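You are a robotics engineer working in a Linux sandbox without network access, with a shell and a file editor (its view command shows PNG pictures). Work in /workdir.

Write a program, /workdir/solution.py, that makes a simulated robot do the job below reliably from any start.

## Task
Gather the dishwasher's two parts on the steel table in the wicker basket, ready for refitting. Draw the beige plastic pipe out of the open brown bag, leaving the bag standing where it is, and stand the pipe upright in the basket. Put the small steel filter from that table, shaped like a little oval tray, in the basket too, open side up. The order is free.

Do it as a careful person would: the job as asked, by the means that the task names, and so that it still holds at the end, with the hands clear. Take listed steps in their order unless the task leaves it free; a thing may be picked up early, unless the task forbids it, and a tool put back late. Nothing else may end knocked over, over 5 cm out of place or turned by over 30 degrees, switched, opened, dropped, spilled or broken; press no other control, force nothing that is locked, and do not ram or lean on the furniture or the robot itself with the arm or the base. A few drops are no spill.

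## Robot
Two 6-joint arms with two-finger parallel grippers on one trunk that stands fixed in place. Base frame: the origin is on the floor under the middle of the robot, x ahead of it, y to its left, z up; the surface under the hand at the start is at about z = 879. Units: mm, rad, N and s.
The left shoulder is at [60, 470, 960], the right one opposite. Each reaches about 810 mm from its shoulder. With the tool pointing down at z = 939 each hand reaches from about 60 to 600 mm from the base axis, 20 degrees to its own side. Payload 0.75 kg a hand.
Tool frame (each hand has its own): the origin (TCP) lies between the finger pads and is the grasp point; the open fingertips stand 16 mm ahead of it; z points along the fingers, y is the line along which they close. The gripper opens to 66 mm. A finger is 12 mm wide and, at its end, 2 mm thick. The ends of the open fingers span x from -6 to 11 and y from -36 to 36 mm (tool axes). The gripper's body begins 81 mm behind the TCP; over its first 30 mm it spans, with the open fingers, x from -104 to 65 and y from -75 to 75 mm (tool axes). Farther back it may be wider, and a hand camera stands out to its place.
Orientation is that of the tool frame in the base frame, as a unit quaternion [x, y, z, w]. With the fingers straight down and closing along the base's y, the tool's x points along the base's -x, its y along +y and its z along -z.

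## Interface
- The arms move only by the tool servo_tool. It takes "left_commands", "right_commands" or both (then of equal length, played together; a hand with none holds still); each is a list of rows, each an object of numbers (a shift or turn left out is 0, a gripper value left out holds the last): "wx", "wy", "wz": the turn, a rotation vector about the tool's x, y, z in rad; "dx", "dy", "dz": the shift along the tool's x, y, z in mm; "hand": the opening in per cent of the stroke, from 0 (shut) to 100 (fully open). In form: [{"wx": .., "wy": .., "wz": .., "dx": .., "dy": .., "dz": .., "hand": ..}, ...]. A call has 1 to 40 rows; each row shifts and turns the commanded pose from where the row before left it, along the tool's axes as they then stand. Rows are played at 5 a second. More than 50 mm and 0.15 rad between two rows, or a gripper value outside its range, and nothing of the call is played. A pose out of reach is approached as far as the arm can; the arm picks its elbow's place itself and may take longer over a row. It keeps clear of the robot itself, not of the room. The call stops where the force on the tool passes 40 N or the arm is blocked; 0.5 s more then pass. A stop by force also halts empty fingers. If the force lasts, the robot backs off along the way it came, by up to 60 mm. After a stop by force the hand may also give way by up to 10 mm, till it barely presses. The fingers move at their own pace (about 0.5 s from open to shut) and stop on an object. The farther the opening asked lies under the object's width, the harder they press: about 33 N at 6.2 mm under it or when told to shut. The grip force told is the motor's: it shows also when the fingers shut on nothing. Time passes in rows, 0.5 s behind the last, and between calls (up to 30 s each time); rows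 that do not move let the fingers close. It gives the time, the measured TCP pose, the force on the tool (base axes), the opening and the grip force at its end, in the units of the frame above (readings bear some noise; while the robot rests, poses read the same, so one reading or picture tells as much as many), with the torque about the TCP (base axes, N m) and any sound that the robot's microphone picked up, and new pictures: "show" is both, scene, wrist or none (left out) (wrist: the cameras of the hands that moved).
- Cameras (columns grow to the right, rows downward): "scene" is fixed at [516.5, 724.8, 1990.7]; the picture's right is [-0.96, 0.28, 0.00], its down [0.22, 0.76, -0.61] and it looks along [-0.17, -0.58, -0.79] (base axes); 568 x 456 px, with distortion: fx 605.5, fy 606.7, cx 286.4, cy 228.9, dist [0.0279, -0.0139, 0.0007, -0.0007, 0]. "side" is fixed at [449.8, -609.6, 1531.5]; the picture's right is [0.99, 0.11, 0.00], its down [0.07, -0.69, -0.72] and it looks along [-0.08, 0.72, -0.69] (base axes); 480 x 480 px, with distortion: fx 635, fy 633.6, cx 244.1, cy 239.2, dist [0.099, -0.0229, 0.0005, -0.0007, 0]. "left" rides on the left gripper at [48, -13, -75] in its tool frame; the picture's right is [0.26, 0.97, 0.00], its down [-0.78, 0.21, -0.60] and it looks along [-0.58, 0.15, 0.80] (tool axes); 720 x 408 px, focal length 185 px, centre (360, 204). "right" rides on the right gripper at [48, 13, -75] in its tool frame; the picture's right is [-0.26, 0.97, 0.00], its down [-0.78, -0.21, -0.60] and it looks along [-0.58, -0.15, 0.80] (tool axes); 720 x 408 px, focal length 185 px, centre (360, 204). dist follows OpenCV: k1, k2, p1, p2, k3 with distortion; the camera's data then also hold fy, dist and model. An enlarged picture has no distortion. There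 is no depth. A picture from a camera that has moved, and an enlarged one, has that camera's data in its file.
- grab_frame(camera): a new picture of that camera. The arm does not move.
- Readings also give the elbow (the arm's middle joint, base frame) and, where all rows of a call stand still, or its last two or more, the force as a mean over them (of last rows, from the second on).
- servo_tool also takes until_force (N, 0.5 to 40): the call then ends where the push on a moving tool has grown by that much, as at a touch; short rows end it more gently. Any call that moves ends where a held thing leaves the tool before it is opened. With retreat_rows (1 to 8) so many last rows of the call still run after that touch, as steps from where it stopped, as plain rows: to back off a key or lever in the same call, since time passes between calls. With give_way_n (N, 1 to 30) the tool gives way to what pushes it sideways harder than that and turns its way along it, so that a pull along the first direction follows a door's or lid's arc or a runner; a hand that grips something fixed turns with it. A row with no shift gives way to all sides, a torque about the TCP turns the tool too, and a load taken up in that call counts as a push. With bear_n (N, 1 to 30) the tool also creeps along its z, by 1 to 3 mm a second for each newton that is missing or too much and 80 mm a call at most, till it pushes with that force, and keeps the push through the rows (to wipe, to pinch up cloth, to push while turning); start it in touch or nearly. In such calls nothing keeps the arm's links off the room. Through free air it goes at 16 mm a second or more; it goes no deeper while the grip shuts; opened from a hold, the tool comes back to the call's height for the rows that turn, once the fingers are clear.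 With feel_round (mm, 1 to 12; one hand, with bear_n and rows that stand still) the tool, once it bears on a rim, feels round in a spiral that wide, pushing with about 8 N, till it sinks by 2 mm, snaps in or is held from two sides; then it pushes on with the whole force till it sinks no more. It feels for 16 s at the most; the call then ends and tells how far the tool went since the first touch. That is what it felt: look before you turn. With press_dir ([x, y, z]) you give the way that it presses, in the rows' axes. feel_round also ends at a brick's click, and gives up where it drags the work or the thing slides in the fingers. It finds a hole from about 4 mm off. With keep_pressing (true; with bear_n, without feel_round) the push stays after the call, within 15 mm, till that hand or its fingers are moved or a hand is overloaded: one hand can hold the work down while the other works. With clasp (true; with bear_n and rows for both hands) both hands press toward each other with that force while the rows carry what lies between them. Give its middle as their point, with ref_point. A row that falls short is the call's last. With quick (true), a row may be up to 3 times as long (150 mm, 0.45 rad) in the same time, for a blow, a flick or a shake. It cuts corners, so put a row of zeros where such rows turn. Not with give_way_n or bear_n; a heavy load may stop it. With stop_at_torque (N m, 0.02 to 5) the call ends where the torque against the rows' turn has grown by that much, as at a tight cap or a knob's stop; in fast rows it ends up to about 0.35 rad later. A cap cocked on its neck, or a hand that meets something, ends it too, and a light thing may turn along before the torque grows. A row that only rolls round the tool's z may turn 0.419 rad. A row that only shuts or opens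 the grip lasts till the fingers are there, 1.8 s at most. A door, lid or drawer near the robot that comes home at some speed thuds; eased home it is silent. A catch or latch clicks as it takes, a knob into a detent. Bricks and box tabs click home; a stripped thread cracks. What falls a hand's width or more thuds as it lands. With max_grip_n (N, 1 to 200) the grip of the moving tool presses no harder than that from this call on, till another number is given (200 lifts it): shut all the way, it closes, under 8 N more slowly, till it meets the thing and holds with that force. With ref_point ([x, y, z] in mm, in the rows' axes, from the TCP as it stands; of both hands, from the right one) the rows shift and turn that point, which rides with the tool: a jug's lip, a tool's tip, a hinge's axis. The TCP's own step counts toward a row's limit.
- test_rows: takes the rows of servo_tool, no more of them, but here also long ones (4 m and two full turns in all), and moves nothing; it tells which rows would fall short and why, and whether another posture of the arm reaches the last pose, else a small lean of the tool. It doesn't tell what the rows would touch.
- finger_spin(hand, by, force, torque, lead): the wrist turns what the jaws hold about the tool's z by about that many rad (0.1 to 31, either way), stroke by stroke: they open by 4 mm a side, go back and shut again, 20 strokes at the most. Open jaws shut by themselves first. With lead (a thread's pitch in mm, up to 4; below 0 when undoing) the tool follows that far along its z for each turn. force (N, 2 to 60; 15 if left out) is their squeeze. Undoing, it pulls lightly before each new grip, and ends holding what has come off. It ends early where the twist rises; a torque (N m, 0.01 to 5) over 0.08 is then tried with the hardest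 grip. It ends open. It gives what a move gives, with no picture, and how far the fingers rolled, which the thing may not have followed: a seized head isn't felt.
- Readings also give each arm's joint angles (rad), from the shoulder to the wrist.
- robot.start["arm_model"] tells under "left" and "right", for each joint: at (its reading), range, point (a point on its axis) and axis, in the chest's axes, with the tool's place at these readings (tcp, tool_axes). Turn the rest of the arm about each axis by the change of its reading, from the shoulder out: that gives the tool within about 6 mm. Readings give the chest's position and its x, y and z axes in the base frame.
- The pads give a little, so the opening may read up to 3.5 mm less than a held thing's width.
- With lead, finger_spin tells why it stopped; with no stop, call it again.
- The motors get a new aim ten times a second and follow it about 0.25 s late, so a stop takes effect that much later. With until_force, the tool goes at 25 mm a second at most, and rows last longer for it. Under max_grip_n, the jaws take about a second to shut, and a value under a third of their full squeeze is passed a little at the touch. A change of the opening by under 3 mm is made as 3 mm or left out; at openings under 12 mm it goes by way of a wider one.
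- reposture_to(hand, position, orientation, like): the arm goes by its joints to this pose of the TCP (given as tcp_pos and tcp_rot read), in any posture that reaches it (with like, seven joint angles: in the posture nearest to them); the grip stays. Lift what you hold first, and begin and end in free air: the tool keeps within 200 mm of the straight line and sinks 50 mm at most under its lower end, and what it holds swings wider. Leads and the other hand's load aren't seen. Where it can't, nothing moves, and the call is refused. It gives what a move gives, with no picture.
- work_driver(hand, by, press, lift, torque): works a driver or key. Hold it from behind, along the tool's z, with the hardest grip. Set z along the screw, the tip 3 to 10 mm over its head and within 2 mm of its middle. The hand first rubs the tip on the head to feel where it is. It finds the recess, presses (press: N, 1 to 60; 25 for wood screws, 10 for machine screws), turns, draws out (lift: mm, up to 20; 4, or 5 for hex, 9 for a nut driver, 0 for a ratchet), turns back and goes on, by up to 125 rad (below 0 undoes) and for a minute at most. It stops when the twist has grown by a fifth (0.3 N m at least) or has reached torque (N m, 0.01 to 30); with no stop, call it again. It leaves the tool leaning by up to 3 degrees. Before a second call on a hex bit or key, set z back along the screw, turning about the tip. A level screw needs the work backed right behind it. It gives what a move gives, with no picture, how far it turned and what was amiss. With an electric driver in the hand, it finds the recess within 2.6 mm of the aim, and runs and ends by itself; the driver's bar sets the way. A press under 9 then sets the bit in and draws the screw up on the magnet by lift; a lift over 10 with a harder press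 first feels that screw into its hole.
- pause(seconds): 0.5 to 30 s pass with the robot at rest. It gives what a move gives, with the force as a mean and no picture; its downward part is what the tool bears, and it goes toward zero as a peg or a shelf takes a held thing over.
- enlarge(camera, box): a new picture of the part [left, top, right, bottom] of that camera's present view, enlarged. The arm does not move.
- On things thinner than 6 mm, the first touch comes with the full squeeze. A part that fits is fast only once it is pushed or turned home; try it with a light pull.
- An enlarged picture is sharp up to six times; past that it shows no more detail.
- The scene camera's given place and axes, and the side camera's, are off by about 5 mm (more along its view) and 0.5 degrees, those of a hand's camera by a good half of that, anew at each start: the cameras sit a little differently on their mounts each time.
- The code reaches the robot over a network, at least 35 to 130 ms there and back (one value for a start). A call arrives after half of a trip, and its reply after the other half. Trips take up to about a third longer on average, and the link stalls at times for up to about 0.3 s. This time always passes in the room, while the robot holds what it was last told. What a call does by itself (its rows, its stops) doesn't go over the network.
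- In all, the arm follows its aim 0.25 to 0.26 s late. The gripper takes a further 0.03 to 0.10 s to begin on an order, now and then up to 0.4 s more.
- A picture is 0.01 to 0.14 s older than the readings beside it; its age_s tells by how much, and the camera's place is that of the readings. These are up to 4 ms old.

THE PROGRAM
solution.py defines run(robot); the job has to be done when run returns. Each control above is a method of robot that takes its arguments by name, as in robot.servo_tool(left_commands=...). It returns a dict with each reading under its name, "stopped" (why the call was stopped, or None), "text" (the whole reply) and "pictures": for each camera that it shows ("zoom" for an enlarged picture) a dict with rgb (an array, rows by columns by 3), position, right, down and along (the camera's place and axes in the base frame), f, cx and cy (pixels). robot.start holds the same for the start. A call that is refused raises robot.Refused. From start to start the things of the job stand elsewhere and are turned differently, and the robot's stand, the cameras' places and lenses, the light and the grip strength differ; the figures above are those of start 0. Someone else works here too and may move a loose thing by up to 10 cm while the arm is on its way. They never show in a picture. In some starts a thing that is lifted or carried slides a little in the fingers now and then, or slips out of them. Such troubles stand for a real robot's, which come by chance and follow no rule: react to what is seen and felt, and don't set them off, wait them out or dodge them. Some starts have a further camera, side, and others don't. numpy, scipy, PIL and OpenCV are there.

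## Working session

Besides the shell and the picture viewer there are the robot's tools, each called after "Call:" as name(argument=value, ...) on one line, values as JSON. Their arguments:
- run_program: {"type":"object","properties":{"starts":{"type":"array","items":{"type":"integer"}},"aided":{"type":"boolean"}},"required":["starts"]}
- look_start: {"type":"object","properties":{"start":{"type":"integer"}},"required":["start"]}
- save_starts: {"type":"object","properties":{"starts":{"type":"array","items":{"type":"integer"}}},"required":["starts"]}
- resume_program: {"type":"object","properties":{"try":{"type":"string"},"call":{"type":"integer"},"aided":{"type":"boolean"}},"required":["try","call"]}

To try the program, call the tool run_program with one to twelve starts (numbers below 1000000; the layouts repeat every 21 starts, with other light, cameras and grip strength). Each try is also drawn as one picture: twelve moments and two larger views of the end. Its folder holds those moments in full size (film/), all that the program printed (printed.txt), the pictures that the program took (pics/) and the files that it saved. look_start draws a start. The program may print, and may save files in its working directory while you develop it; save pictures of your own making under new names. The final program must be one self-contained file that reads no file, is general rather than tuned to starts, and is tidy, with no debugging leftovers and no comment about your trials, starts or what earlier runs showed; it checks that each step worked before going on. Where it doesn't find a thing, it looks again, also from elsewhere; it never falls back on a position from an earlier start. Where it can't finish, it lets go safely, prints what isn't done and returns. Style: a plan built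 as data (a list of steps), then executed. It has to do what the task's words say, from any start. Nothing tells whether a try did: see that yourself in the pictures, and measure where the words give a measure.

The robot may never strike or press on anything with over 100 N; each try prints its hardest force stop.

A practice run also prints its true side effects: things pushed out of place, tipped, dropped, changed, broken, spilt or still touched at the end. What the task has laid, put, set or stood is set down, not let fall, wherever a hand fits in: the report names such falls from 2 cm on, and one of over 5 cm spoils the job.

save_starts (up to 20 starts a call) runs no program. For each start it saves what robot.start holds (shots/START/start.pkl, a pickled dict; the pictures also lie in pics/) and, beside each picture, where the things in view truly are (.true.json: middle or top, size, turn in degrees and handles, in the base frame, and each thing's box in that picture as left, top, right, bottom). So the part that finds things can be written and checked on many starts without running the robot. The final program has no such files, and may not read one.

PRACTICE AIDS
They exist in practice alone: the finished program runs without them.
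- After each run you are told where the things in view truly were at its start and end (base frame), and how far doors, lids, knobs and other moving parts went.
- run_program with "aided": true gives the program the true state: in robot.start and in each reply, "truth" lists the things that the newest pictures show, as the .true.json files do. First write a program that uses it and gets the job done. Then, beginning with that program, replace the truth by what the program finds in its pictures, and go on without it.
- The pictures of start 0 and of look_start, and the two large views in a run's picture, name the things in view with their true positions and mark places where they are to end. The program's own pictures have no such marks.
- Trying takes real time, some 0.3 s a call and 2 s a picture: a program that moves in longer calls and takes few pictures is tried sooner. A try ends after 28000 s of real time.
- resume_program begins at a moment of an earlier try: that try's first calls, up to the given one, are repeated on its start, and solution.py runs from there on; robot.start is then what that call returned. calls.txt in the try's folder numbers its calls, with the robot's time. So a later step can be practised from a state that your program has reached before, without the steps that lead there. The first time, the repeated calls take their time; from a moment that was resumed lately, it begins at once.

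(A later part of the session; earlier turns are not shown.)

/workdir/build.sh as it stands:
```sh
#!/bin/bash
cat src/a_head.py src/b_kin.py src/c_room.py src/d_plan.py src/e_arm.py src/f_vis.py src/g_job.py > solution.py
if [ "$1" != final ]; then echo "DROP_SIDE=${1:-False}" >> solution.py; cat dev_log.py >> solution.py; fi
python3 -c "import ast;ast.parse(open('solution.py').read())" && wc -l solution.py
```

```bash
cd /workdir && cat src/g_job.py; cat dev_log.py
```

```text
# ---------------------------------------------------------------- the job

PARK_LEFT, LOOK_HEADINGS = 0.8, (-0.6, -0.95, -0.25)


class Job:
    """What is known of the table, and the steps of the plan."""

    def __init__(self, robot):
        self.robot, readings = robot, dict(robot.start)
        self.left, self.right = Arm(robot, "left", readings), Arm(robot, "right", readings)
        self.cameras = robot.start["pictures"]
        self.grey = {camera: grey_balance(picture) for camera, picture in self.cameras.items()}
        self.basket = self.bag = self.pan = self.tray = self.pipe = self.target = None

    # ------------------------------------------------------------ looking

    def fixed_view(self, camera):
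        """The table, enlarged, without what the arms hide."""
        corners = vector(*np.meshgrid(np.add(WORK_X, [-60, 60]), WORK_Y, [TABLE, TABLE + PIPE.height])).reshape(-1, 3)
        pixels = np.stack(View(self.cameras[camera], 0.0).project(corners), -1)
        box = np.clip([pixels.min(0), pixels.max(0)], 0, self.cameras[camera]["rgb"].shape[1::-1])
        try:
            picture = self.robot.enlarge(camera=camera, box=box.astype(int).ravel().tolist())["pictures"]["zoom"]
        except self.robot.Refused:
            picture = self.robot.grab_frame(camera=camera)["pictures"][camera]
        view = View(picture, self.grey[camera])
        for arm in (self.left, self.right):
            tool, wrist, elbow = arm.chain(arm.joints)
            view.hide(tool.carry(np.vstack(arm.parts(FULL_OPENING))))
            for link in ([arm.shoulder, elbow], [elbow, wrist]):
                view.hide(np.array(link), 40.0)
        return view

    def hand_view(self, arm):
        """A picture from the hand, levelled by the room's edges, which also tells how the hand truly points."""
        view = View(self.robot.grab_frame(camera=arm.hand)["pictures"][arm.hand], self.grey[arm.hand], 6.0)
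        mount = arm.chain(arm.joints)[0].inverse() @ view.camera
        view.camera = arm.tool @ mount
        for part in arm.parts(round(arm.opening))[:3]:
            view.hide(arm.tool.carry(part))
        skew = room_skew(view, 3 if arm.levelled else 10)
        if skew is not None:
            arm.skew, arm.levelled = skew @ arm.skew, True
            view.camera = arm.tool @ mount
        return view

    def overlook(self, heading):
        self.left.swing(self.left.folded(heading, z=1130.0, pitch=1.1))
        return self.hand_view(self.left)

    def viewpoints(self):
        """The fixed cameras, then the left hand's camera from several places."""
        for camera in ("scene", "side"):
            if camera in self.cameras:
                yield self.fixed_view(camera)
        for heading in LOOK_HEADINGS:
            yield self.overlook(heading)

    def find(self, thing, views, allowed=None):
        """Search view after view, until a sighting is sure."""
        best = None
        for view in views:
            seen = thing.find(view, allowed)
            if best is None or seen.trust > best[0].trust:
                best = seen, view
            if seen.trust > thing.sure:
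                break
        if best[0].trust < 0.8 * thing.sure:
            raise Setback(f"the {thing.name} is not to be seen")
        return best[0].pose, best[1]

    def move_basket(self, pose):
        """Note a new sighting of the basket; what stands in it goes along."""
        if self.basket is not None:
            pose = upright(*pose.pos, self.basket.yaw + wrapped(2 * (pose.yaw - self.basket.yaw)) / 2)
            shift = pose @ self.basket.inverse()
            self.tray, self.pipe = (shift @ thing if self.holds(thing) else thing for thing in (self.tray, self.pipe))
        self.basket = pose

    def holds(self, thing):
        """Whether the middle of a thing lies within the basket's wall."""
        return thing is not None and wall_gap(self.basket, thing.pos) > 10

    def follow_basket(self, view, reach=0.0, slack=5.0):
        """Refine the basket's place in a hand's view; False if it is plainly not there any more."""
        seen = THE_BASKET.near(view, self.basket, reach) if reach else THE_BASKET.track(view, self.basket, slack)
        if seen.share > 0.17 and seen.match > 0.6:
            self.move_basket(seen.pose)
        return seen.share < 0.17 or seen.match > 0.45

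    def follow_tray(self, view, reach=0.0):
        """Refine the filter's place; False if it is not seen where it was."""
        seen = THE_FILTER.near(view, self.tray, reach) if reach else THE_FILTER.track(view, self.tray, 4.0)
        found = seen.share > 0.35 and seen.match > 0.58
        if found:
            self.tray = seen.pose
        return found

    def survey(self, *names):
        """Find the basket and the other named things afresh."""
        copies = iter(tee(self.viewpoints(), 4))
        basket, view = self.find(THE_BASKET, next(copies))
        self.move_basket(basket)
        if "filter" in names:
            self.tray, other = self.find(THE_FILTER, next(copies))
            again = THE_BASKET.near(other, self.basket, 20.0)
            if other is not view and again.match > 0.6 and again.share > 0.4:
                self.tray = self.basket @ again.pose.inverse() @ self.tray
        elif self.holds(self.tray):
            self.follow_tray(view)
        if "bag" in names:
            self.bag, view = self.find(THE_BAG, next(copies), lambda spots: BASKET.across(self.basket, spots) > 10)
            self.pipe = upright(*self.bag.pos + PIPE_OVER_BAG * UP)

    def obstacles(self, *more):
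        known = [(BASKET, self.basket), (BAG, self.bag), (PAN, self.pan), *more]
        return [(shape, pose) for shape, pose in known if pose is not None]

    # ------------------------------------------------------------ postures

    def fold(self, arm, heading):
        """Draw the hand in toward its shoulder, low enough for the hood, and turn it to a heading."""
        here, radius = arm.bearing(arm.tool.pos), np.hypot(*(arm.tool.pos - arm.shoulder)[:2])
        if arm is self.right and abs(arm.joints[5]) < 1.5:
            arm.swing(arm.folded(here, radius, 1070.0, 0.9))
        arm.swing(arm.folded(here))
        arm.swing(arm.folded(heading))

    def park_right(self):
        return -0.3 if self.cameras["scene"]["position"][1] > 0 else -0.9

    def turned_over(self, q):
        """The folded posture from which the right hand, camera on top, goes on to q."""
        posture = self.right.folded(q[0], z=1060.0, pitch=0.5)
        posture[5] = 2.9 * np.sign(q[5])
        return posture

    def clear_view(self):
        self.fold(self.left, PARK_LEFT)
        self.fold(self.right, self.park_right())

    def withdraw_left(self):
        arm = self.left
        if arm.tool.pos[2] < 1030:
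            arm.move(arm.raised(arm.tool, 1045 - arm.tool.pos[2]), step=15)
        if abs(arm.bearing(arm.tool.pos) - PARK_LEFT) > 0.1:
            arm.swing(arm.folded(np.clip(arm.bearing(arm.tool.pos), -0.6, PARK_LEFT), z=1130.0, pitch=1.1))
            arm.swing(arm.folded(PARK_LEFT))

    def withdraw_right(self):
        arm = self.right
        if arm.load is not None:
            self.lift_pipe()
        elif arm.tool.rot[2, 0] > 0:
            if np.linalg.norm((arm.tool.pos - self.pipe.pos)[:2]) < 90:
                arm.set_fingers(FULL_OPENING)
                away = backed_off(arm.tool, 60.0, 0.0)
                arm.move(away.moved(UP * np.clip(1095 - away.pos[2], -60, 45)), step=15)
            waist = arm.joints[0]
            arm.swing(self.turned_over(arm.joints))
            arm.swing(arm.folded(waist))
            arm.swing(arm.folded(self.park_right()))

    def withdraw(self):
        self.withdraw_left()
        self.withdraw_right()

    # ------------------------------------------------------------ the filter

    def filter_is_in(self):
        return (self.left.load is None and self.holds(self.tray) and self.tray.tilt < 0.2
                and abs(self.tray.pos[2] - in_basket(self.basket, FILTER, 0, 0)[2]) < 12
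                and wall_gap(self.basket, self.tray.carry(FILTER.ring(16))).min() > -6)

    def find_filter(self):
        self.survey(*["filter"] * (self.left.load is None), *["bag"] * (self.bag is None))

    def reach_for_filter(self):
        """Come over the filter by stages, looking again at each."""
        arm = self.left
        view = self.overlook(np.clip(arm.bearing(self.tray.pos) - 0.15, -0.9, -0.3))
        self.follow_basket(view, reach=24.0)
        self.follow_tray(view, reach=30.0)
        pan = THE_PAN.find(view, lambda spots: (FILTER.across(self.tray, spots) > 70) & (BASKET.across(self.basket, spots) > 70))
        self.pan = pan.pose if pan.trust > 0.8 * THE_PAN.sure else self.pan
        for _ in range(2):
            grip = plan_filter_grip(arm, self.tray, self.basket, self.obstacles((PIPE, self.pipe)))
            above = arm.raised(self.tray @ grip, 130)
            if np.linalg.norm(above.pos - arm.tool.pos) < 12:
                break
            arm.swing(arm.solve(above)[0])
            view = self.hand_view(arm)
            if not self.follow_tray(view, reach=30.0):
                raise Setback("the filter is not where it was")
            self.follow_basket(view)
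        arm.set_fingers(PINCH_OPENING)
        for rise in (60, 33):
            arm.move(arm.raised(self.tray @ grip, rise), within=4)
            if not self.follow_tray(self.hand_view(arm)):
                raise Setback("the filter is not where it was")
        self.target = grip

    def pinch_filter(self):
        arm = self.left
        arm.move(arm.raised(self.tray @ self.target, 0), step=10, within=3)
        arm.set_fingers(0.0, force=20.0)
        if not 1.0 < arm.opening < 9.0:
            arm.set_fingers(RELEASE_OPENING)
            raise Setback("the fingers missed the filter's wall")
        grip = self.tray.inverse() @ arm.tool
        arm.taken_at = arm.tool
        arm.load = Pose(grip.pos + self.target.rot[:, 1] * (self.target.rot[:, 1] @ (self.target.pos - grip.pos)),
                        turn("ZX", np.arctan2(-self.target.rot[0, 1], self.target.rot[1, 1]), 0.0)
                        @ aim(0.0, np.arctan2(-grip.rot[2, 2], -grip.rot[2, 0])))
        self.tray = None
        arm.move(arm.raised(arm.tool, 125), step=15)

    def carry_filter(self):
        """Bring the filter over its spot in the basket, looking again on the way down."""
        arm = self.left
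        for rise, step in ((115, 25), (75, 12)):
            pose = plan_filter_place(arm, arm.load, self.basket, self.obstacles((PIPE, self.pipe)))
            spot = self.basket.inverse() @ pose
            above = arm.raised(pose @ arm.load, rise)
            if np.linalg.norm(above.pos - arm.tool.pos) > 30 and rise < 100:
                arm.move(arm.raised(pose @ arm.load, 115))
            arm.move(above, step=step, within=5)
            view = self.hand_view(arm)
            view.hide((arm.tool @ arm.load.inverse()).carry(FILTER.hull()), 8.0)
            if not self.follow_basket(view):
                raise Setback("the basket is not where it was")
        self.target = self.basket @ spot

    def set_filter_down(self):
        arm = self.left
        tool = self.target @ arm.load
        arm.move(arm.raised(tool, 35), step=12, within=4)
        arm.move(arm.raised(tool, 1), step=8, within=3, arrivals=2)
        arm.load, self.tray = None, None
        arm.set_fingers(RELEASE_OPENING)
        arm.move(arm.raised(tool, 75), step=12)
        view = self.hand_view(arm)
        self.follow_basket(view)
        rough = THE_FILTER.near(view, upright(*self.target.pos, self.target.yaw), 16.0)
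        seen = THE_FILTER.track(view, rough.pose, 3.0, tilt=0.05)
        if seen.share > 0.35 and seen.match > 0.58:
            self.tray = seen.pose
        self.withdraw_left()

    # ------------------------------------------------------------ the pipe

    def pipe_is_in(self):
        return (self.right.load is None and self.holds(self.pipe) and self.pipe.tilt < 0.1
                and abs(self.pipe.pos[2] - in_basket(self.basket, PIPE, 0, 0)[2]) < 12)

    def find_pipe(self):
        self.survey(*["bag"] * (self.right.load is None))

    def right_obstacles(self):
        return self.obstacles() + dishwasher(self.bag)

    def tray_inside(self):
        return self.tray.righted() if self.holds(self.tray) else None

    def follow_cap(self, view, reach=0.0):
        seen = THE_CAP.near(view, self.pipe, reach) if reach else THE_CAP.track(view, self.pipe, 4.0)
        if seen.share < 0.5 or seen.match < 0.6:
            raise Setback("the pipe is not where it was")
        self.pipe = seen.pose

    def reach_for_pipe(self):
        """Come to the cap from the side by stages, looking again at each."""
        arm = self.right
        tool = plan_pipe_take(arm, self.pipe.pos, self.basket, self.tray_inside(), self.right_obstacles())
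        far = arm.solve(backed_off(tool, 105.0, 50.0))[0]
        arm.swing(arm.folded(far[0]))
        arm.swing(self.turned_over(far))
        arm.swing(far)
        arm.set_fingers(FULL_OPENING)
        view, before = self.hand_view(arm), self.pipe
        self.follow_cap(view, reach=40.0)
        self.follow_basket(view, reach=24.0)
        bag = THE_BAG.track(view, self.bag.moved(self.pipe.pos - before.pos))
        self.bag = bag.pose
        tool = plan_pipe_take(arm, self.pipe.pos, self.basket, self.tray_inside(), self.right_obstacles())
        self.target = self.pipe.inverse() @ tool
        for distance, rise in ((STAND_OFF, 15.0), (25.0, 4.0)):
            arm.move(backed_off(self.pipe @ self.target, distance, rise), step=15, within=4)
            self.follow_cap(self.hand_view(arm))

    def grasp_pipe(self):
        arm = self.right
        arm.move(self.pipe @ self.target, step=10, within=3)
        self.follow_cap(self.hand_view(arm))
        if np.linalg.norm((self.pipe @ self.target).pos - arm.tool.pos) > 3.5:
            arm.move(self.pipe @ self.target, step=6, within=3)
        arm.set_fingers(0.0, force=15.0)
        if not 28.0 < arm.opening < 45.0:
            raise Setback("the fingers missed the pipe")
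        arm.load, arm.taken_at = self.pipe.inverse() @ arm.tool, arm.tool
        self.lift_pipe()

    def lift_pipe(self):
        """Straight up, until the foot is over the bag's mouth or the arm is at full stretch."""
        arm = self.right
        rise = np.linspace(0, self.bag.pos[2] + 20 + PIPE.height - (arm.tool @ arm.load.inverse()).pos[2], 30)
        start = arm.pose(arm.goal)
        spare = arm.solve(Pose(start.pos + rise[:, None] * UP, start.rot))[1]
        arm.move(start.moved(rise[np.flatnonzero(spare >= min(spare[0], -2.0))[-1]] * UP), step=10, within=4)

    def measure_load(self, view):
        """See how the pipe lies in the fingers now, and leave it out of the view."""
        arm = self.right
        cap = THE_CAP.near(view, arm.tool @ arm.load.inverse(), 10.0)
        if cap.match < 0.5:
            cap.pose = arm.tool @ arm.load.inverse()
        seen = fit(view, pipe_look, cap.pose, [0.7, 0.7, 0.7, 0.04, 0.04, 0], [3.0, 1.5, 0.7])
        pipe = seen.pose if seen.match > 0.4 else cap.pose
        grip = pipe.inverse() @ arm.tool
        arm.load = Pose(np.zeros(3), turn("Z", -np.arctan2(grip.rot[0, 1], -grip.rot[1, 1]))) @ grip
        view.hide(pipe.carry(PIPE.hull()))
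        return pipe

    def carry_pipe(self):
        """Bring the pipe's foot over its spot in the basket, looking again on the way down."""
        arm = self.right
        view = self.hand_view(arm)
        pipe = self.measure_load(view)
        self.follow_basket(view, slack=3.0)
        foot = pipe.pos - PIPE.height * pipe.rot[:, 2]
        if BAG.distance(self.bag, foot[None])[0] < 10:
            self.lift_pipe()
        tool = plan_pipe_place(arm, arm.load, self.basket, self.tray_inside(), self.right_obstacles())
        level = np.linspace(arm.tool.pos[2], tool.pos[2] + 80, 30)
        spare = arm.solve(Pose(vector(*tool.pos[:2], level), tool.rot))[1]
        arm.move(Pose(vector(*tool.pos[:2], level[np.minimum(spare, 0).argmax()]), tool.rot), step=20)
        arm.move(tool.moved(78 * UP), step=15, within=4)
        view = self.hand_view(arm)
        self.measure_load(view)
        if not self.follow_basket(view, slack=3.0):
            raise Setback("the basket is not where it was")
        spot = (tool @ arm.load.inverse()).pos
        self.target = plan_pipe_place(arm, arm.load, self.basket, self.tray_inside(), self.right_obstacles())
        arm.move(self.target.moved(78 * UP), step=15, within=4)

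    def stand_pipe(self):
        arm = self.right
        arm.move(self.target.moved(18 * UP), step=10, within=3)
        arm.move(self.target.moved(-2 * UP), step=4, within=3, arrivals=1)
        self.pipe, arm.load = arm.tool @ arm.load.inverse(), None
        arm.set_fingers(45.0)
        arm.set_fingers(FULL_OPENING)
        arm.move(backed_off(self.target), step=12)
        view, expected, self.pipe = self.hand_view(arm), self.pipe, None
        self.follow_basket(view)
        cap = THE_CAP.near(view, upright(*expected.pos), 16.0)
        seen = THE_PIPE.track(view, cap.pose, 1.5, tilt=0.03)
        self.pipe = seen.pose if seen.match > 0.4 else None
        if self.pipe is None:
            self.pipe = expected
            raise Setback("the pipe is not seen standing")
        self.withdraw_right()

    # ------------------------------------------------------------ giving up

    def let_go(self):
        """Put what is still held back where it was taken, and open the fingers there."""
        for arm, opening in ((self.left, RELEASE_OPENING), (self.right, FULL_OPENING)):
            if arm.load is not None:
                arm.move(arm.raised(arm.taken_at, max(arm.tool.pos[2] - arm.taken_at.pos[2], 0)))
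                arm.move(arm.taken_at, step=8, within=4)
                arm.load = None
                arm.set_fingers(opening)


# ---------------------------------------------------------------- the plan

@dataclass(frozen=True)
class Step:
    """An action, and the hand that must be empty for it, if any."""
    name: str
    action: Callable
    empty_hand: str = ""


@dataclass(frozen=True)
class Goal:
    """Steps that are gone through, after a setback from the top again, until the goal is seen to be reached."""
    name: str
    reached: Callable
    steps: tuple


PLAN = [
    Goal("the filter lies in the basket, open side up", Job.filter_is_in, (
        Step("find the filter and the basket", Job.find_filter),
        Step("reach for the filter", Job.reach_for_filter, "left"),
        Step("pinch the filter and lift it", Job.pinch_filter, "left"),
        Step("carry the filter over the basket", Job.carry_filter),
        Step("set the filter down", Job.set_filter_down))),
    Goal("the pipe stands upright in the basket", Job.pipe_is_in, (
        Step("find the pipe and the basket", Job.find_pipe),
        Step("reach for the pipe", Job.reach_for_pipe, "right"),
        Step("draw the pipe out", Job.grasp_pipe, "right"),
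        Step("carry the pipe over the basket", Job.carry_pipe),
        Step("stand the pipe", Job.stand_pipe))),
]
ATTEMPTS = 6


def attempt(name, action, job):
    """Run an action; False, with the reason printed, if it meets a setback."""
    try:
        action(job)
        return True
    except (Setback, job.robot.Refused) as setback:
        print(f"{name}: {setback}")
        return False


def pursue(goal, job):
    for _ in range(ATTEMPTS):
        for step in goal.steps:
            if step.empty_hand and getattr(job, step.empty_hand).load is not None:
                continue
            if not attempt(step.name, step.action, job):
                break
            if goal.reached(job):
                return True
        attempt("withdraw", Job.withdraw, job)
    attempt("let go", Job.let_go, job)
    attempt("withdraw", Job.withdraw, job)
    return False


def run(robot):
    job = Job(robot)
    attempt("clear the view", Job.clear_view, job)
    for goal in PLAN:
        print(("Done: " if pursue(goal, job) else "NOT DONE: ") + goal.name)


# ======== development harness (not part of the final program)
import pickle, time, traceback
np.set_printoptions(precision=2,suppress=True,linewidth=200)
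NAMES=dict(pipe='dishwasher overflow pipe',basket='bread basket',filter='dishwasher filter',bag='bag of sugar',pan='long steel pan')
_out=[]
def note(*a): _out.append(' '.join(str(x) for x in a))
_print=print
def print(*a): note('>>',*a); _print(*a)
class Logger:
    def __init__(s,robot):
        s._r=robot; s.start=robot.start; s.Refused=robot.Refused
        if DROP_SIDE: s.start=dict(s.start,pictures={k:v for k,v in s.start['pictures'].items() if k!='side'})
        s.log=[('start',None,robot.start)]; s.truth={}; s.t=0; s.note(robot.start)
    def note(s,r):
        t=r.get('truth') or []
        if isinstance(t,dict): t=t.get('things',t)
        s.truth.update({x['name']:x for x in t}); s.t=r.get('time',s.t)
    def __getattr__(s,name):
        def call(**kw):
            try: r=getattr(s._r,name)(**kw)
            except s.Refused as e:
                note('   REFUSED',name,e); raise
            s.log.append((name,kw,r)); s.note(r)
            if r.get('stopped') or 'short' in r['text']: note('   STOP',len(s.log)-1,name,(r.get('stopped') or r['text'][:400].replace('\n',' | '))[:100])
            return r
        return call
_marks=[]; _depth=[0]; _R=[None]
def _wrap(name):
    f=getattr(Thing,name)
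    def g(self,view,*a,**k):
        _depth[0]+=1
        try: r=f(self,view,*a,**k)
        finally: _depth[0]-=1
        if not _depth[0]:
            R=_R[0]; i=[j for j,(n,kw,rep) in enumerate(R.log) if any(p is view.picture for p in (rep.get('pictures') or {}).values())]
            d='' if name=='find' else 'moved %s'%(r.pose.pos-a[0].pos).round(1)
            note('     %s %s #%s'%(name,self.name,i),'match %.2f share %.2f trust %.2f'%(r.match,r.share,r.trust),r.pose.pos.round(),'yaw %.0f tilt %.1f'%(np.degrees(r.pose.yaw),np.degrees(r.pose.tilt)),d)
            _marks.append((i,self.name,r.pose.pos,r.pose.rot,view.camera.pos,view.camera.rot))
        return r
    setattr(Thing,name,g)
for _n in ('find','near','track'): _wrap(_n)
_attempt=attempt
def attempt(name,action,job):
    R=job.robot; note('==',name,'#%d t%.1f'%(len(R.log),R.t)); ok=_attempt(name,action,job)
    for a in (job.left,job.right):
        if np.abs(a.joints-getattr(a,'_last',0)).max()>.02:
            note('   end',a.hand,a.tool.pos.round(),'w',a.opening,'skew',np.degrees(Rotation.from_matrix(a.skew).as_rotvec()).round(1),'load',None if a.load is None else (a.load.pos.round(1),'tilt %.1f'%np.degrees((a.tool@a.load.inverse()).tilt)))
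        a._last=a.joints
    if R.truth: note('   truth',*[(k,t['centre'],t['yaw'],t['tilt'],t['foot_top_z'][0]) for k,n in NAMES.items() if k!='pan' and n in R.truth for t in [R.truth[n]]])
    return ok
_run=run
def run(robot):
    R=_R[0]=Logger(robot); _out.clear(); _marks.clear()
    try: _run(R)
    except Exception: print(traceback.format_exc())
    finally:
        pickle.dump(R.log,open('log.pkl','wb')); pickle.dump(_marks,open('marks.pkl','wb')); open('notes.txt','w').write('\n'.join(_out)+'\n')
```

```bash
cd /workdir && ./build.sh && ls runs | tail -20 && cat data.py && cat t_sum.py
```

```text
1301 solution.py
003_start8
004_start7
005_start1
005_start5
006_start9
007_start9
008_start15
011_start0
011_start7
012_start7
013_start10
013_start1016
013_start13
013_start14
013_start2
013_start32
013_start500016
013_start7
import pickle, numpy as np, glob, cv2
from mont import mont
NAMES=dict(pipe='dishwasher overflow pipe',basket='bread basket',filter='dishwasher filter',bag='bag of sugar',pan='long steel pan')
def frames(run):
    """list of (index, camera, picture, readings, truth)"""
    log=pickle.load(open(f'runs/{run}/log.pkl','rb')); rd={}; T={}; out=[]
    for i,(name,kw,r) in enumerate(log):
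        rd={**rd,**{k:v for k,v in r.items() if k not in('pictures','truth')}}
        t=r.get('truth') or []
        if isinstance(t,dict): t=t.get('things',t)
        T={**T,**{x['name']:x for x in t}}
        for c,p in (r.get('pictures') or {}).items():
            out.append((i,c if c!='zoom' else 'zoom_'+kw['camera'],p,rd,{k:T[n] for k,n in NAMES.items() if n in T}))
    return out
RUNS=['011_start0']+['013_start%d'%s for s in (7,10,2,14,32,13,1016,500016)]
def save(ims,cols,sc=1,name='a',gamma=0.8):
    ims=[cv2.resize((255*(i/255.)**gamma).astype(np.uint8)[:,:,::-1],None,fx=sc,fy=sc,interpolation=cv2.INTER_AREA if sc<1 else cv2.INTER_CUBIC) for i in ims]
    cv2.imwrite(f'view/{name}.png',mont(ims,cols))
import re,numpy as np
for cam in ('scene','side'):
    L=open(f'/tmp/{cam}.txt').read().splitlines()
    for n in ('basket','bag','filter','pan'):
        R=[(int(l.split()[0]),)+m.groups() for l in L for m in [re.search(n+r' (\S+)\s+good (\S+) bad (\S+) share (\S+)',l)] if m]
        if not R: continue
        g=np.array([float(r[2]) for r in R if r[1]=='ok']); b=np.array([float(r[3]) for r in R])
        print(cam,n,'n',len(R),'good pct',np.percentile(g,[0,5,25,50,90]).round(2),'bad',np.percentile(b,[50,90,100]).round(2),'fail',[(r[0],r[2],r[4]) for r in R if r[1]!='ok'][:14],sum(r[1]!='ok' for r in R))
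```

Call:
run_program(starts=[0], aided=true)

```text
start 0: the program ran to its end; ended at 127 s after 63 calls; force stops 0; side effects: none; picture: runs/014_start0/film.png
truly, at the start (base frame, mm): dishwasher overflow pipe middle [401.0, -150.0, 968.0], turned 180.0 degrees; bread basket middle [391.0, 16.0, 911.0], turned 176.0 degrees; dishwasher filter middle [505.0, 196.0, 895.0], turned -59.0 degrees; bag of sugar middle [401.0, -150.0, 948.0], turned 180.0 degrees; long steel pan middle [500.0, 368.0, 929.0], turned -180.0 degrees; spoon drawer middle [460.0, -2.0, 758.0], slid to 0.0 (shut 0.0, open 384.0)
truly, at the end (base frame, mm): dishwasher overflow pipe middle [332.0, -5.0, 969.0], turned -138.0 degrees; bread basket middle [391.0, 16.0, 911.0], turned 176.0 degrees; dishwasher filter middle [429.0, 11.0, 899.0], turned -63.0 degrees; wash rack middle [575.0, -614.0, 921.0], turned -90.0 degrees; hood washer spray arm middle [575.0, -614.0, 808.0], turned to 0.0 degrees (shut 0.0, open 360.0); long steel pan middle [500.0, 368.0, 929.0], turned -180.0 degrees; bag of sugar middle [401.0, -150.0, 948.0], turned 180.0 degrees
truly, parts that move: spoon drawer slides from 0 (shut) to 384 (open) mm: 0 at the start, 0 to 0 on the way, 0 at the end; hood washer spray arm turns from 0 (shut) to 360 (open) degrees: 0 at the start, 0 to 0 on the way, 0 at the end; hood washer power switch turns from 0 (shut) to 50 (open) degrees: -0 at the start, -0 to -0 on the way, -0 at the end; ramekin drawer slides from 0 (shut) to 384 (open) mm: 0 at the start, 0 to 0 on the way, 0 at the end
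Done: the filter lies in the basket, open side up
Done: the pipe stands upright in the basket
```

View /workdir/runs/014_start0/film.png

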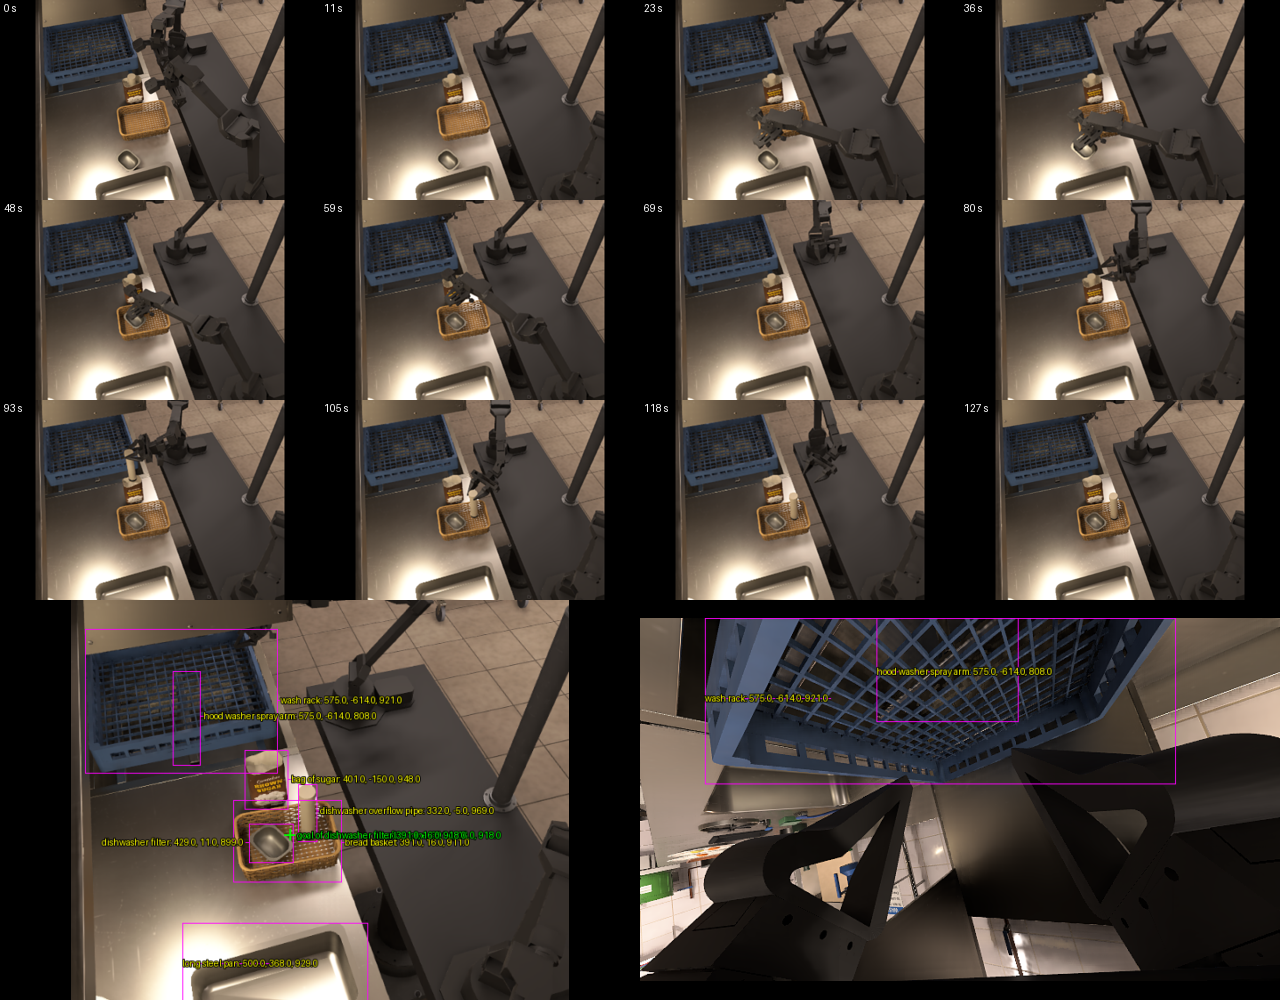

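```bash
cd /workdir && cat runs/014_start0/notes.txt | cut -c1-330
```

```text
== clear the view #1 t0.0
   end left [ 291.  707. 1091.] w 66.0 skew [0. 0. 0.] load None
   end right [ 374. -566. 1092.] w 66.0 skew [0. 0. 0.] load None
   truth ('pipe', [401.0, -150.0, 968.0], 180.0, 0, 882.0) ('basket', [391.0, 16.0, 911.0], 176.0, 0, 879.0) ('filter', [505.0, 196.0, 895.0], -59.0, 0, 879.0) ('bag', [401.0, -150.0, 948.0], 180.0, 0, 879.0)
== find the filter and the basket #6 t11.0
     find basket #[6] match 0.83 share 1.00 trust 0.83 [401.  27. 944.] yaw -4 tilt 0.0 
     find filter #[6] match 0.74 share 1.00 trust 0.74 [515. 204. 911.] yaw 121 tilt 0.0 
     near basket #[6] match 0.83 share 1.00 trust 0.83 [401.  27. 944.] yaw -4 tilt 0.0 moved [ 0.1 -0.1  0. ]
     find bag #[6] match 0.77 share 1.00 trust 0.77 [ 411. -143. 1017.] yaw -13 tilt 0.0 
   truth ('pipe', [401.0, -150.0, 968.0], 180.0, 0, 882.0) ('basket', [391.0, 16.0, 911.0], 176.0, 0, 879.0) ('filter', [505.0, 196.0, 895.0], -59.0, 0, 879.0) ('bag', [401.0, -150.0, 948.0], 180.0, 0, 879.0)
== reach for the filter #7 t11.0
     near basket #[8] match 0.78 share 0.76 trust 0.68 [390.  19. 942.] yaw -3 tilt 0.0 moved [-10.7  -7.9  -2. ]
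     near filter #[8] match 0.78 share 1.00 trust 0.78 [507. 196. 907.] yaw 123 tilt 0.0 moved [-7.8 -8.8 -4.1]
     find pan #[8] match 0.69 share 0.75 trust 0.60 [501. 370. 975.] yaw -0 tilt 0.0 
     near filter #[10] match 0.79 share 1.00 trust 0.79 [507. 197. 905.] yaw 122 tilt 0.0 moved [-0.6  1.4 -1.7]
     track basket #[10] match 0.76 share 0.49 trust 0.53 [392.  18. 940.] yaw -4 tilt 0.0 moved [ 1.6 -0.9 -2.1]
     track filter #[13] match 0.80 share 0.83 trust 0.73 [506. 197. 907.] yaw 122 tilt 0.0 moved [-0.4  0.2  2.1]
     track filter #[15] match 0.84 share 0.77 trust 0.74 [506. 197. 908.] yaw 122 tilt 0.0 moved [-0.2 -0.2  0.7]
   end left [478. 182. 936.] w 32.9 skew [0.7 0.4 0.2] load None
   truth ('pipe', [401.0, -150.0, 968.0], 180.0, 0, 882.0) ('basket', [391.0, 16.0, 911.0], 176.0, 0, 879.0) ('filter', [505.0, 196.0, 895.0], -59.0, 0, 879.0) ('bag', [401.0, -150.0, 948.0], 180.0, 0, 879.0)
== pinch the filter and lift it #16 t27.4
   end left [ 480.  179. 1025.] w 2.5 skew [0.7 0.4 0.2] load (array([-0.8, 32. , -4.2]), 'tilt 1.8')
   truth ('pipe', [401.0, -150.0, 968.0], 180.0, 0, 882.0) ('basket', [391.0, 16.0, 911.0], 176.0, 0, 879.0) ('filter', [507.0, 196.0, 1015.0], -58.0, 6, 995.0) ('bag', [401.0, -150.0, 948.0], 180.0, 0, 879.0)
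== carry the filter over the basket #19 t35.7
     track basket #[21] match 0.84 share 0.32 trust 0.47 [387.  16. 938.] yaw -4 tilt 0.0 moved [-5.1 -2.2 -2.2]
     track basket #[24] match 0.83 share 0.30 trust 0.45 [390.  15. 941.] yaw -4 tilt 0.0 moved [ 2.9 -0.7  3.1]
   end left [398.  -2. 980.] w 2.5 skew [1.  0.4 0. ] load (array([-0.8, 32. , -4.2]), 'tilt 5.5')
   truth ('pipe', [401.0, -150.0, 968.0], 180.0, 0, 882.0) ('basket', [391.0, 16.0, 911.0], 176.0, 0, 879.0) ('filter', [426.0, 13.0, 968.0], -62.0, 9, 943.0) ('bag', [401.0, -150.0, 948.0], 180.0, 0, 879.0)
== set the filter down #25 t45.4
     track basket #[30] match 0.79 share 0.48 trust 0.55 [394.  15. 939.] yaw -3 tilt 0.0 moved [ 4.1 -0.2 -2.1]
     near filter #[30] match 0.82 share 1.00 trust 0.82 [429.  10. 912.] yaw 118 tilt 0.0 moved [ 0.7 -2.8 -4.1]
     track filter #[30] match 0.82 share 1.00 trust 0.82 [429.  10. 912.] yaw 118 tilt 0.5 moved [-0.   0.1  0.2]
   end left [ 292.  707. 1092.] w 20.5 skew [1.  0.4 0. ] load None
   truth ('pipe', [401.0, -150.0, 968.0], 180.0, 0, 882.0) ('basket', [391.0, 16.0, 911.0], 176.0, 0, 879.0) ('filter', [429.0, 11.0, 899.0], -63.0, 0, 883.0) ('bag', [401.0, -150.0, 948.0], 180.0, 0, 879.0)
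>> Done: the filter lies in the basket, open side up
== find the pipe and the basket #34 t64.0
     find basket #[34] match 0.82 share 1.00 trust 0.82 [402.  27. 944.] yaw -4 tilt 0.0 
     track filter #[34] match 0.87 share 1.00 trust 0.87 [439.  21. 917.] yaw 117 tilt 0.5 moved [ 2.1 -0.6  0. ]
     find bag #[34] match 0.77 share 1.00 trust 0.77 [ 411. -143. 1017.] yaw -13 tilt 0.0 
   truth ('pipe', [401.0, -150.0, 968.0], 180.0, 0, 882.0) ('basket', [391.0, 16.0, 911.0], 176.0, 0, 879.0) ('filter', [429.0, 11.0, 899.0], -63.0, 0, 883.0) ('bag', [401.0, -150.0, 948.0], 180.0, 0, 879.0)
== reach for the pipe #35 t64.0
     near pipe #[39] match 0.75 share 1.00 trust 0.75 [ 399. -142. 1059.] yaw -8 tilt 0.0 moved [-11.7   1.5   4.8]
     near basket #[39] match 0.81 share 0.48 trust 0.56 [389.  23. 950.] yaw -3 tilt 0.0 moved [-12.6  -3.3   6.4]
     track bag #[39] match 0.41 share 1.00 trust 0.41 [ 402. -142. 1019.] yaw -10 tilt 0.0 moved [ 2.8 -0.7 -3. ]
     track pipe #[41] match 0.84 share 1.00 trust 0.84 [ 399. -141. 1057.] yaw -8 tilt 0.0 moved [ 0.1  0.7 -2.2]
     track pipe #[43] match 0.86 share 1.00 trust 0.86 [ 399. -140. 1056.] yaw -7 tilt 0.0 moved [-0.2  0.7 -0.3]
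   end right [ 375. -135. 1056.] w 66.0 skew [ 3.   0.3 -3.6] load None
   truth ('pipe', [401.0, -150.0, 968.0], 180.0, 0, 882.0) ('basket', [391.0, 16.0, 911.0], 176.0, 0, 879.0) ('filter', [429.0, 11.0, 899.0], -63.0, 0, 883.0) ('bag', [401.0, -150.0, 948.0], 180.0, 0, 879.0)
== draw the pipe out #44 t82.6
     track pipe #[45] match 0.78 share 0.92 trust 0.75 [ 399. -140. 1056.] yaw -7 tilt 0.0 moved [-0.3  0.6 -0. ]
   end right [ 399. -141. 1201.] w 36.6 skew [ 3.2  0.3 -3.9] load (array([  0.1,  -0.9, -10.4]), 'tilt 0.6')
   truth ('pipe', [398.0, -147.0, 1121.0], -179.0, 1, 1034.0) ('basket', [391.0, 16.0, 911.0], 176.0, 0, 879.0) ('filter', [429.0, 11.0, 899.0], -63.0, 0, 883.0) ('bag', [401.0, -150.0, 948.0], 180.0, 0, 879.0)
== carry the pipe over the basket #48 t92.7
     near pipe #[48] match 1.05 share 0.40 trust 0.66 [ 398. -141. 1212.] yaw -17 tilt 1.3 moved [-0.9 -0.9  0.4]
     track basket #[48] match 0.73 share 0.27 trust 0.38 [387.  24. 948.] yaw -4 tilt 0.0 moved [-2.2  0.4 -2.6]
     near pipe #[51] match 0.86 share 0.44 trust 0.57 [ 330.    9. 1136.] yaw 23 tilt 1.9 moved [-0.2  1.8 -0.7]
     track basket #[51] match 0.92 share 0.22 trust 0.43 [384.  24. 948.] yaw -4 tilt 0.0 moved [-3.1  0.9  0. ]
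   end right [ 328.    6. 1128.] w 36.6 skew [ 2.6  2.7 -3.2] load (array([ -0.3,  -0.9, -10. ]), 'tilt 0.3')
   truth ('pipe', [333.0, -3.0, 1050.0], -138.0, 1, 963.0) ('basket', [391.0, 16.0, 911.0], 176.0, 0, 879.0) ('filter', [429.0, 11.0, 899.0], -63.0, 0, 883.0) ('bag', [401.0, -150.0, 948.0], 180.0, 0, 879.0)
== stand the pipe #53 t102.6
     track basket #[58] match 0.72 share 0.78 trust 0.63 [383.  25. 945.] yaw -5 tilt 0.0 moved [-0.8  0.8 -2.3]
     near pipe #[58] match 0.69 share 1.00 trust 0.69 [ 326.    5. 1055.] yaw -3 tilt 0.0 moved [ 1.  -2.4  0.8]
     track pipe #[58] match 0.60 share 1.00 trust 0.60 [ 326.    5. 1055.] yaw -4 tilt 0.8 moved [ 0.2  0.3 -0.2]
   end right [ 372. -566. 1092.] w 65.7 skew [ 2.8  2.4 -3.4] load None
   truth ('pipe', [332.0, -5.0, 969.0], -138.0, 0, 883.0) ('basket', [391.0, 16.0, 911.0], 176.0, 0, 879.0) ('filter', [429.0, 11.0, 899.0], -63.0, 0, 883.0) ('bag', [401.0, -150.0, 948.0], 180.0, 0, 879.0)
>> Done: the pipe stands upright in the basket
```

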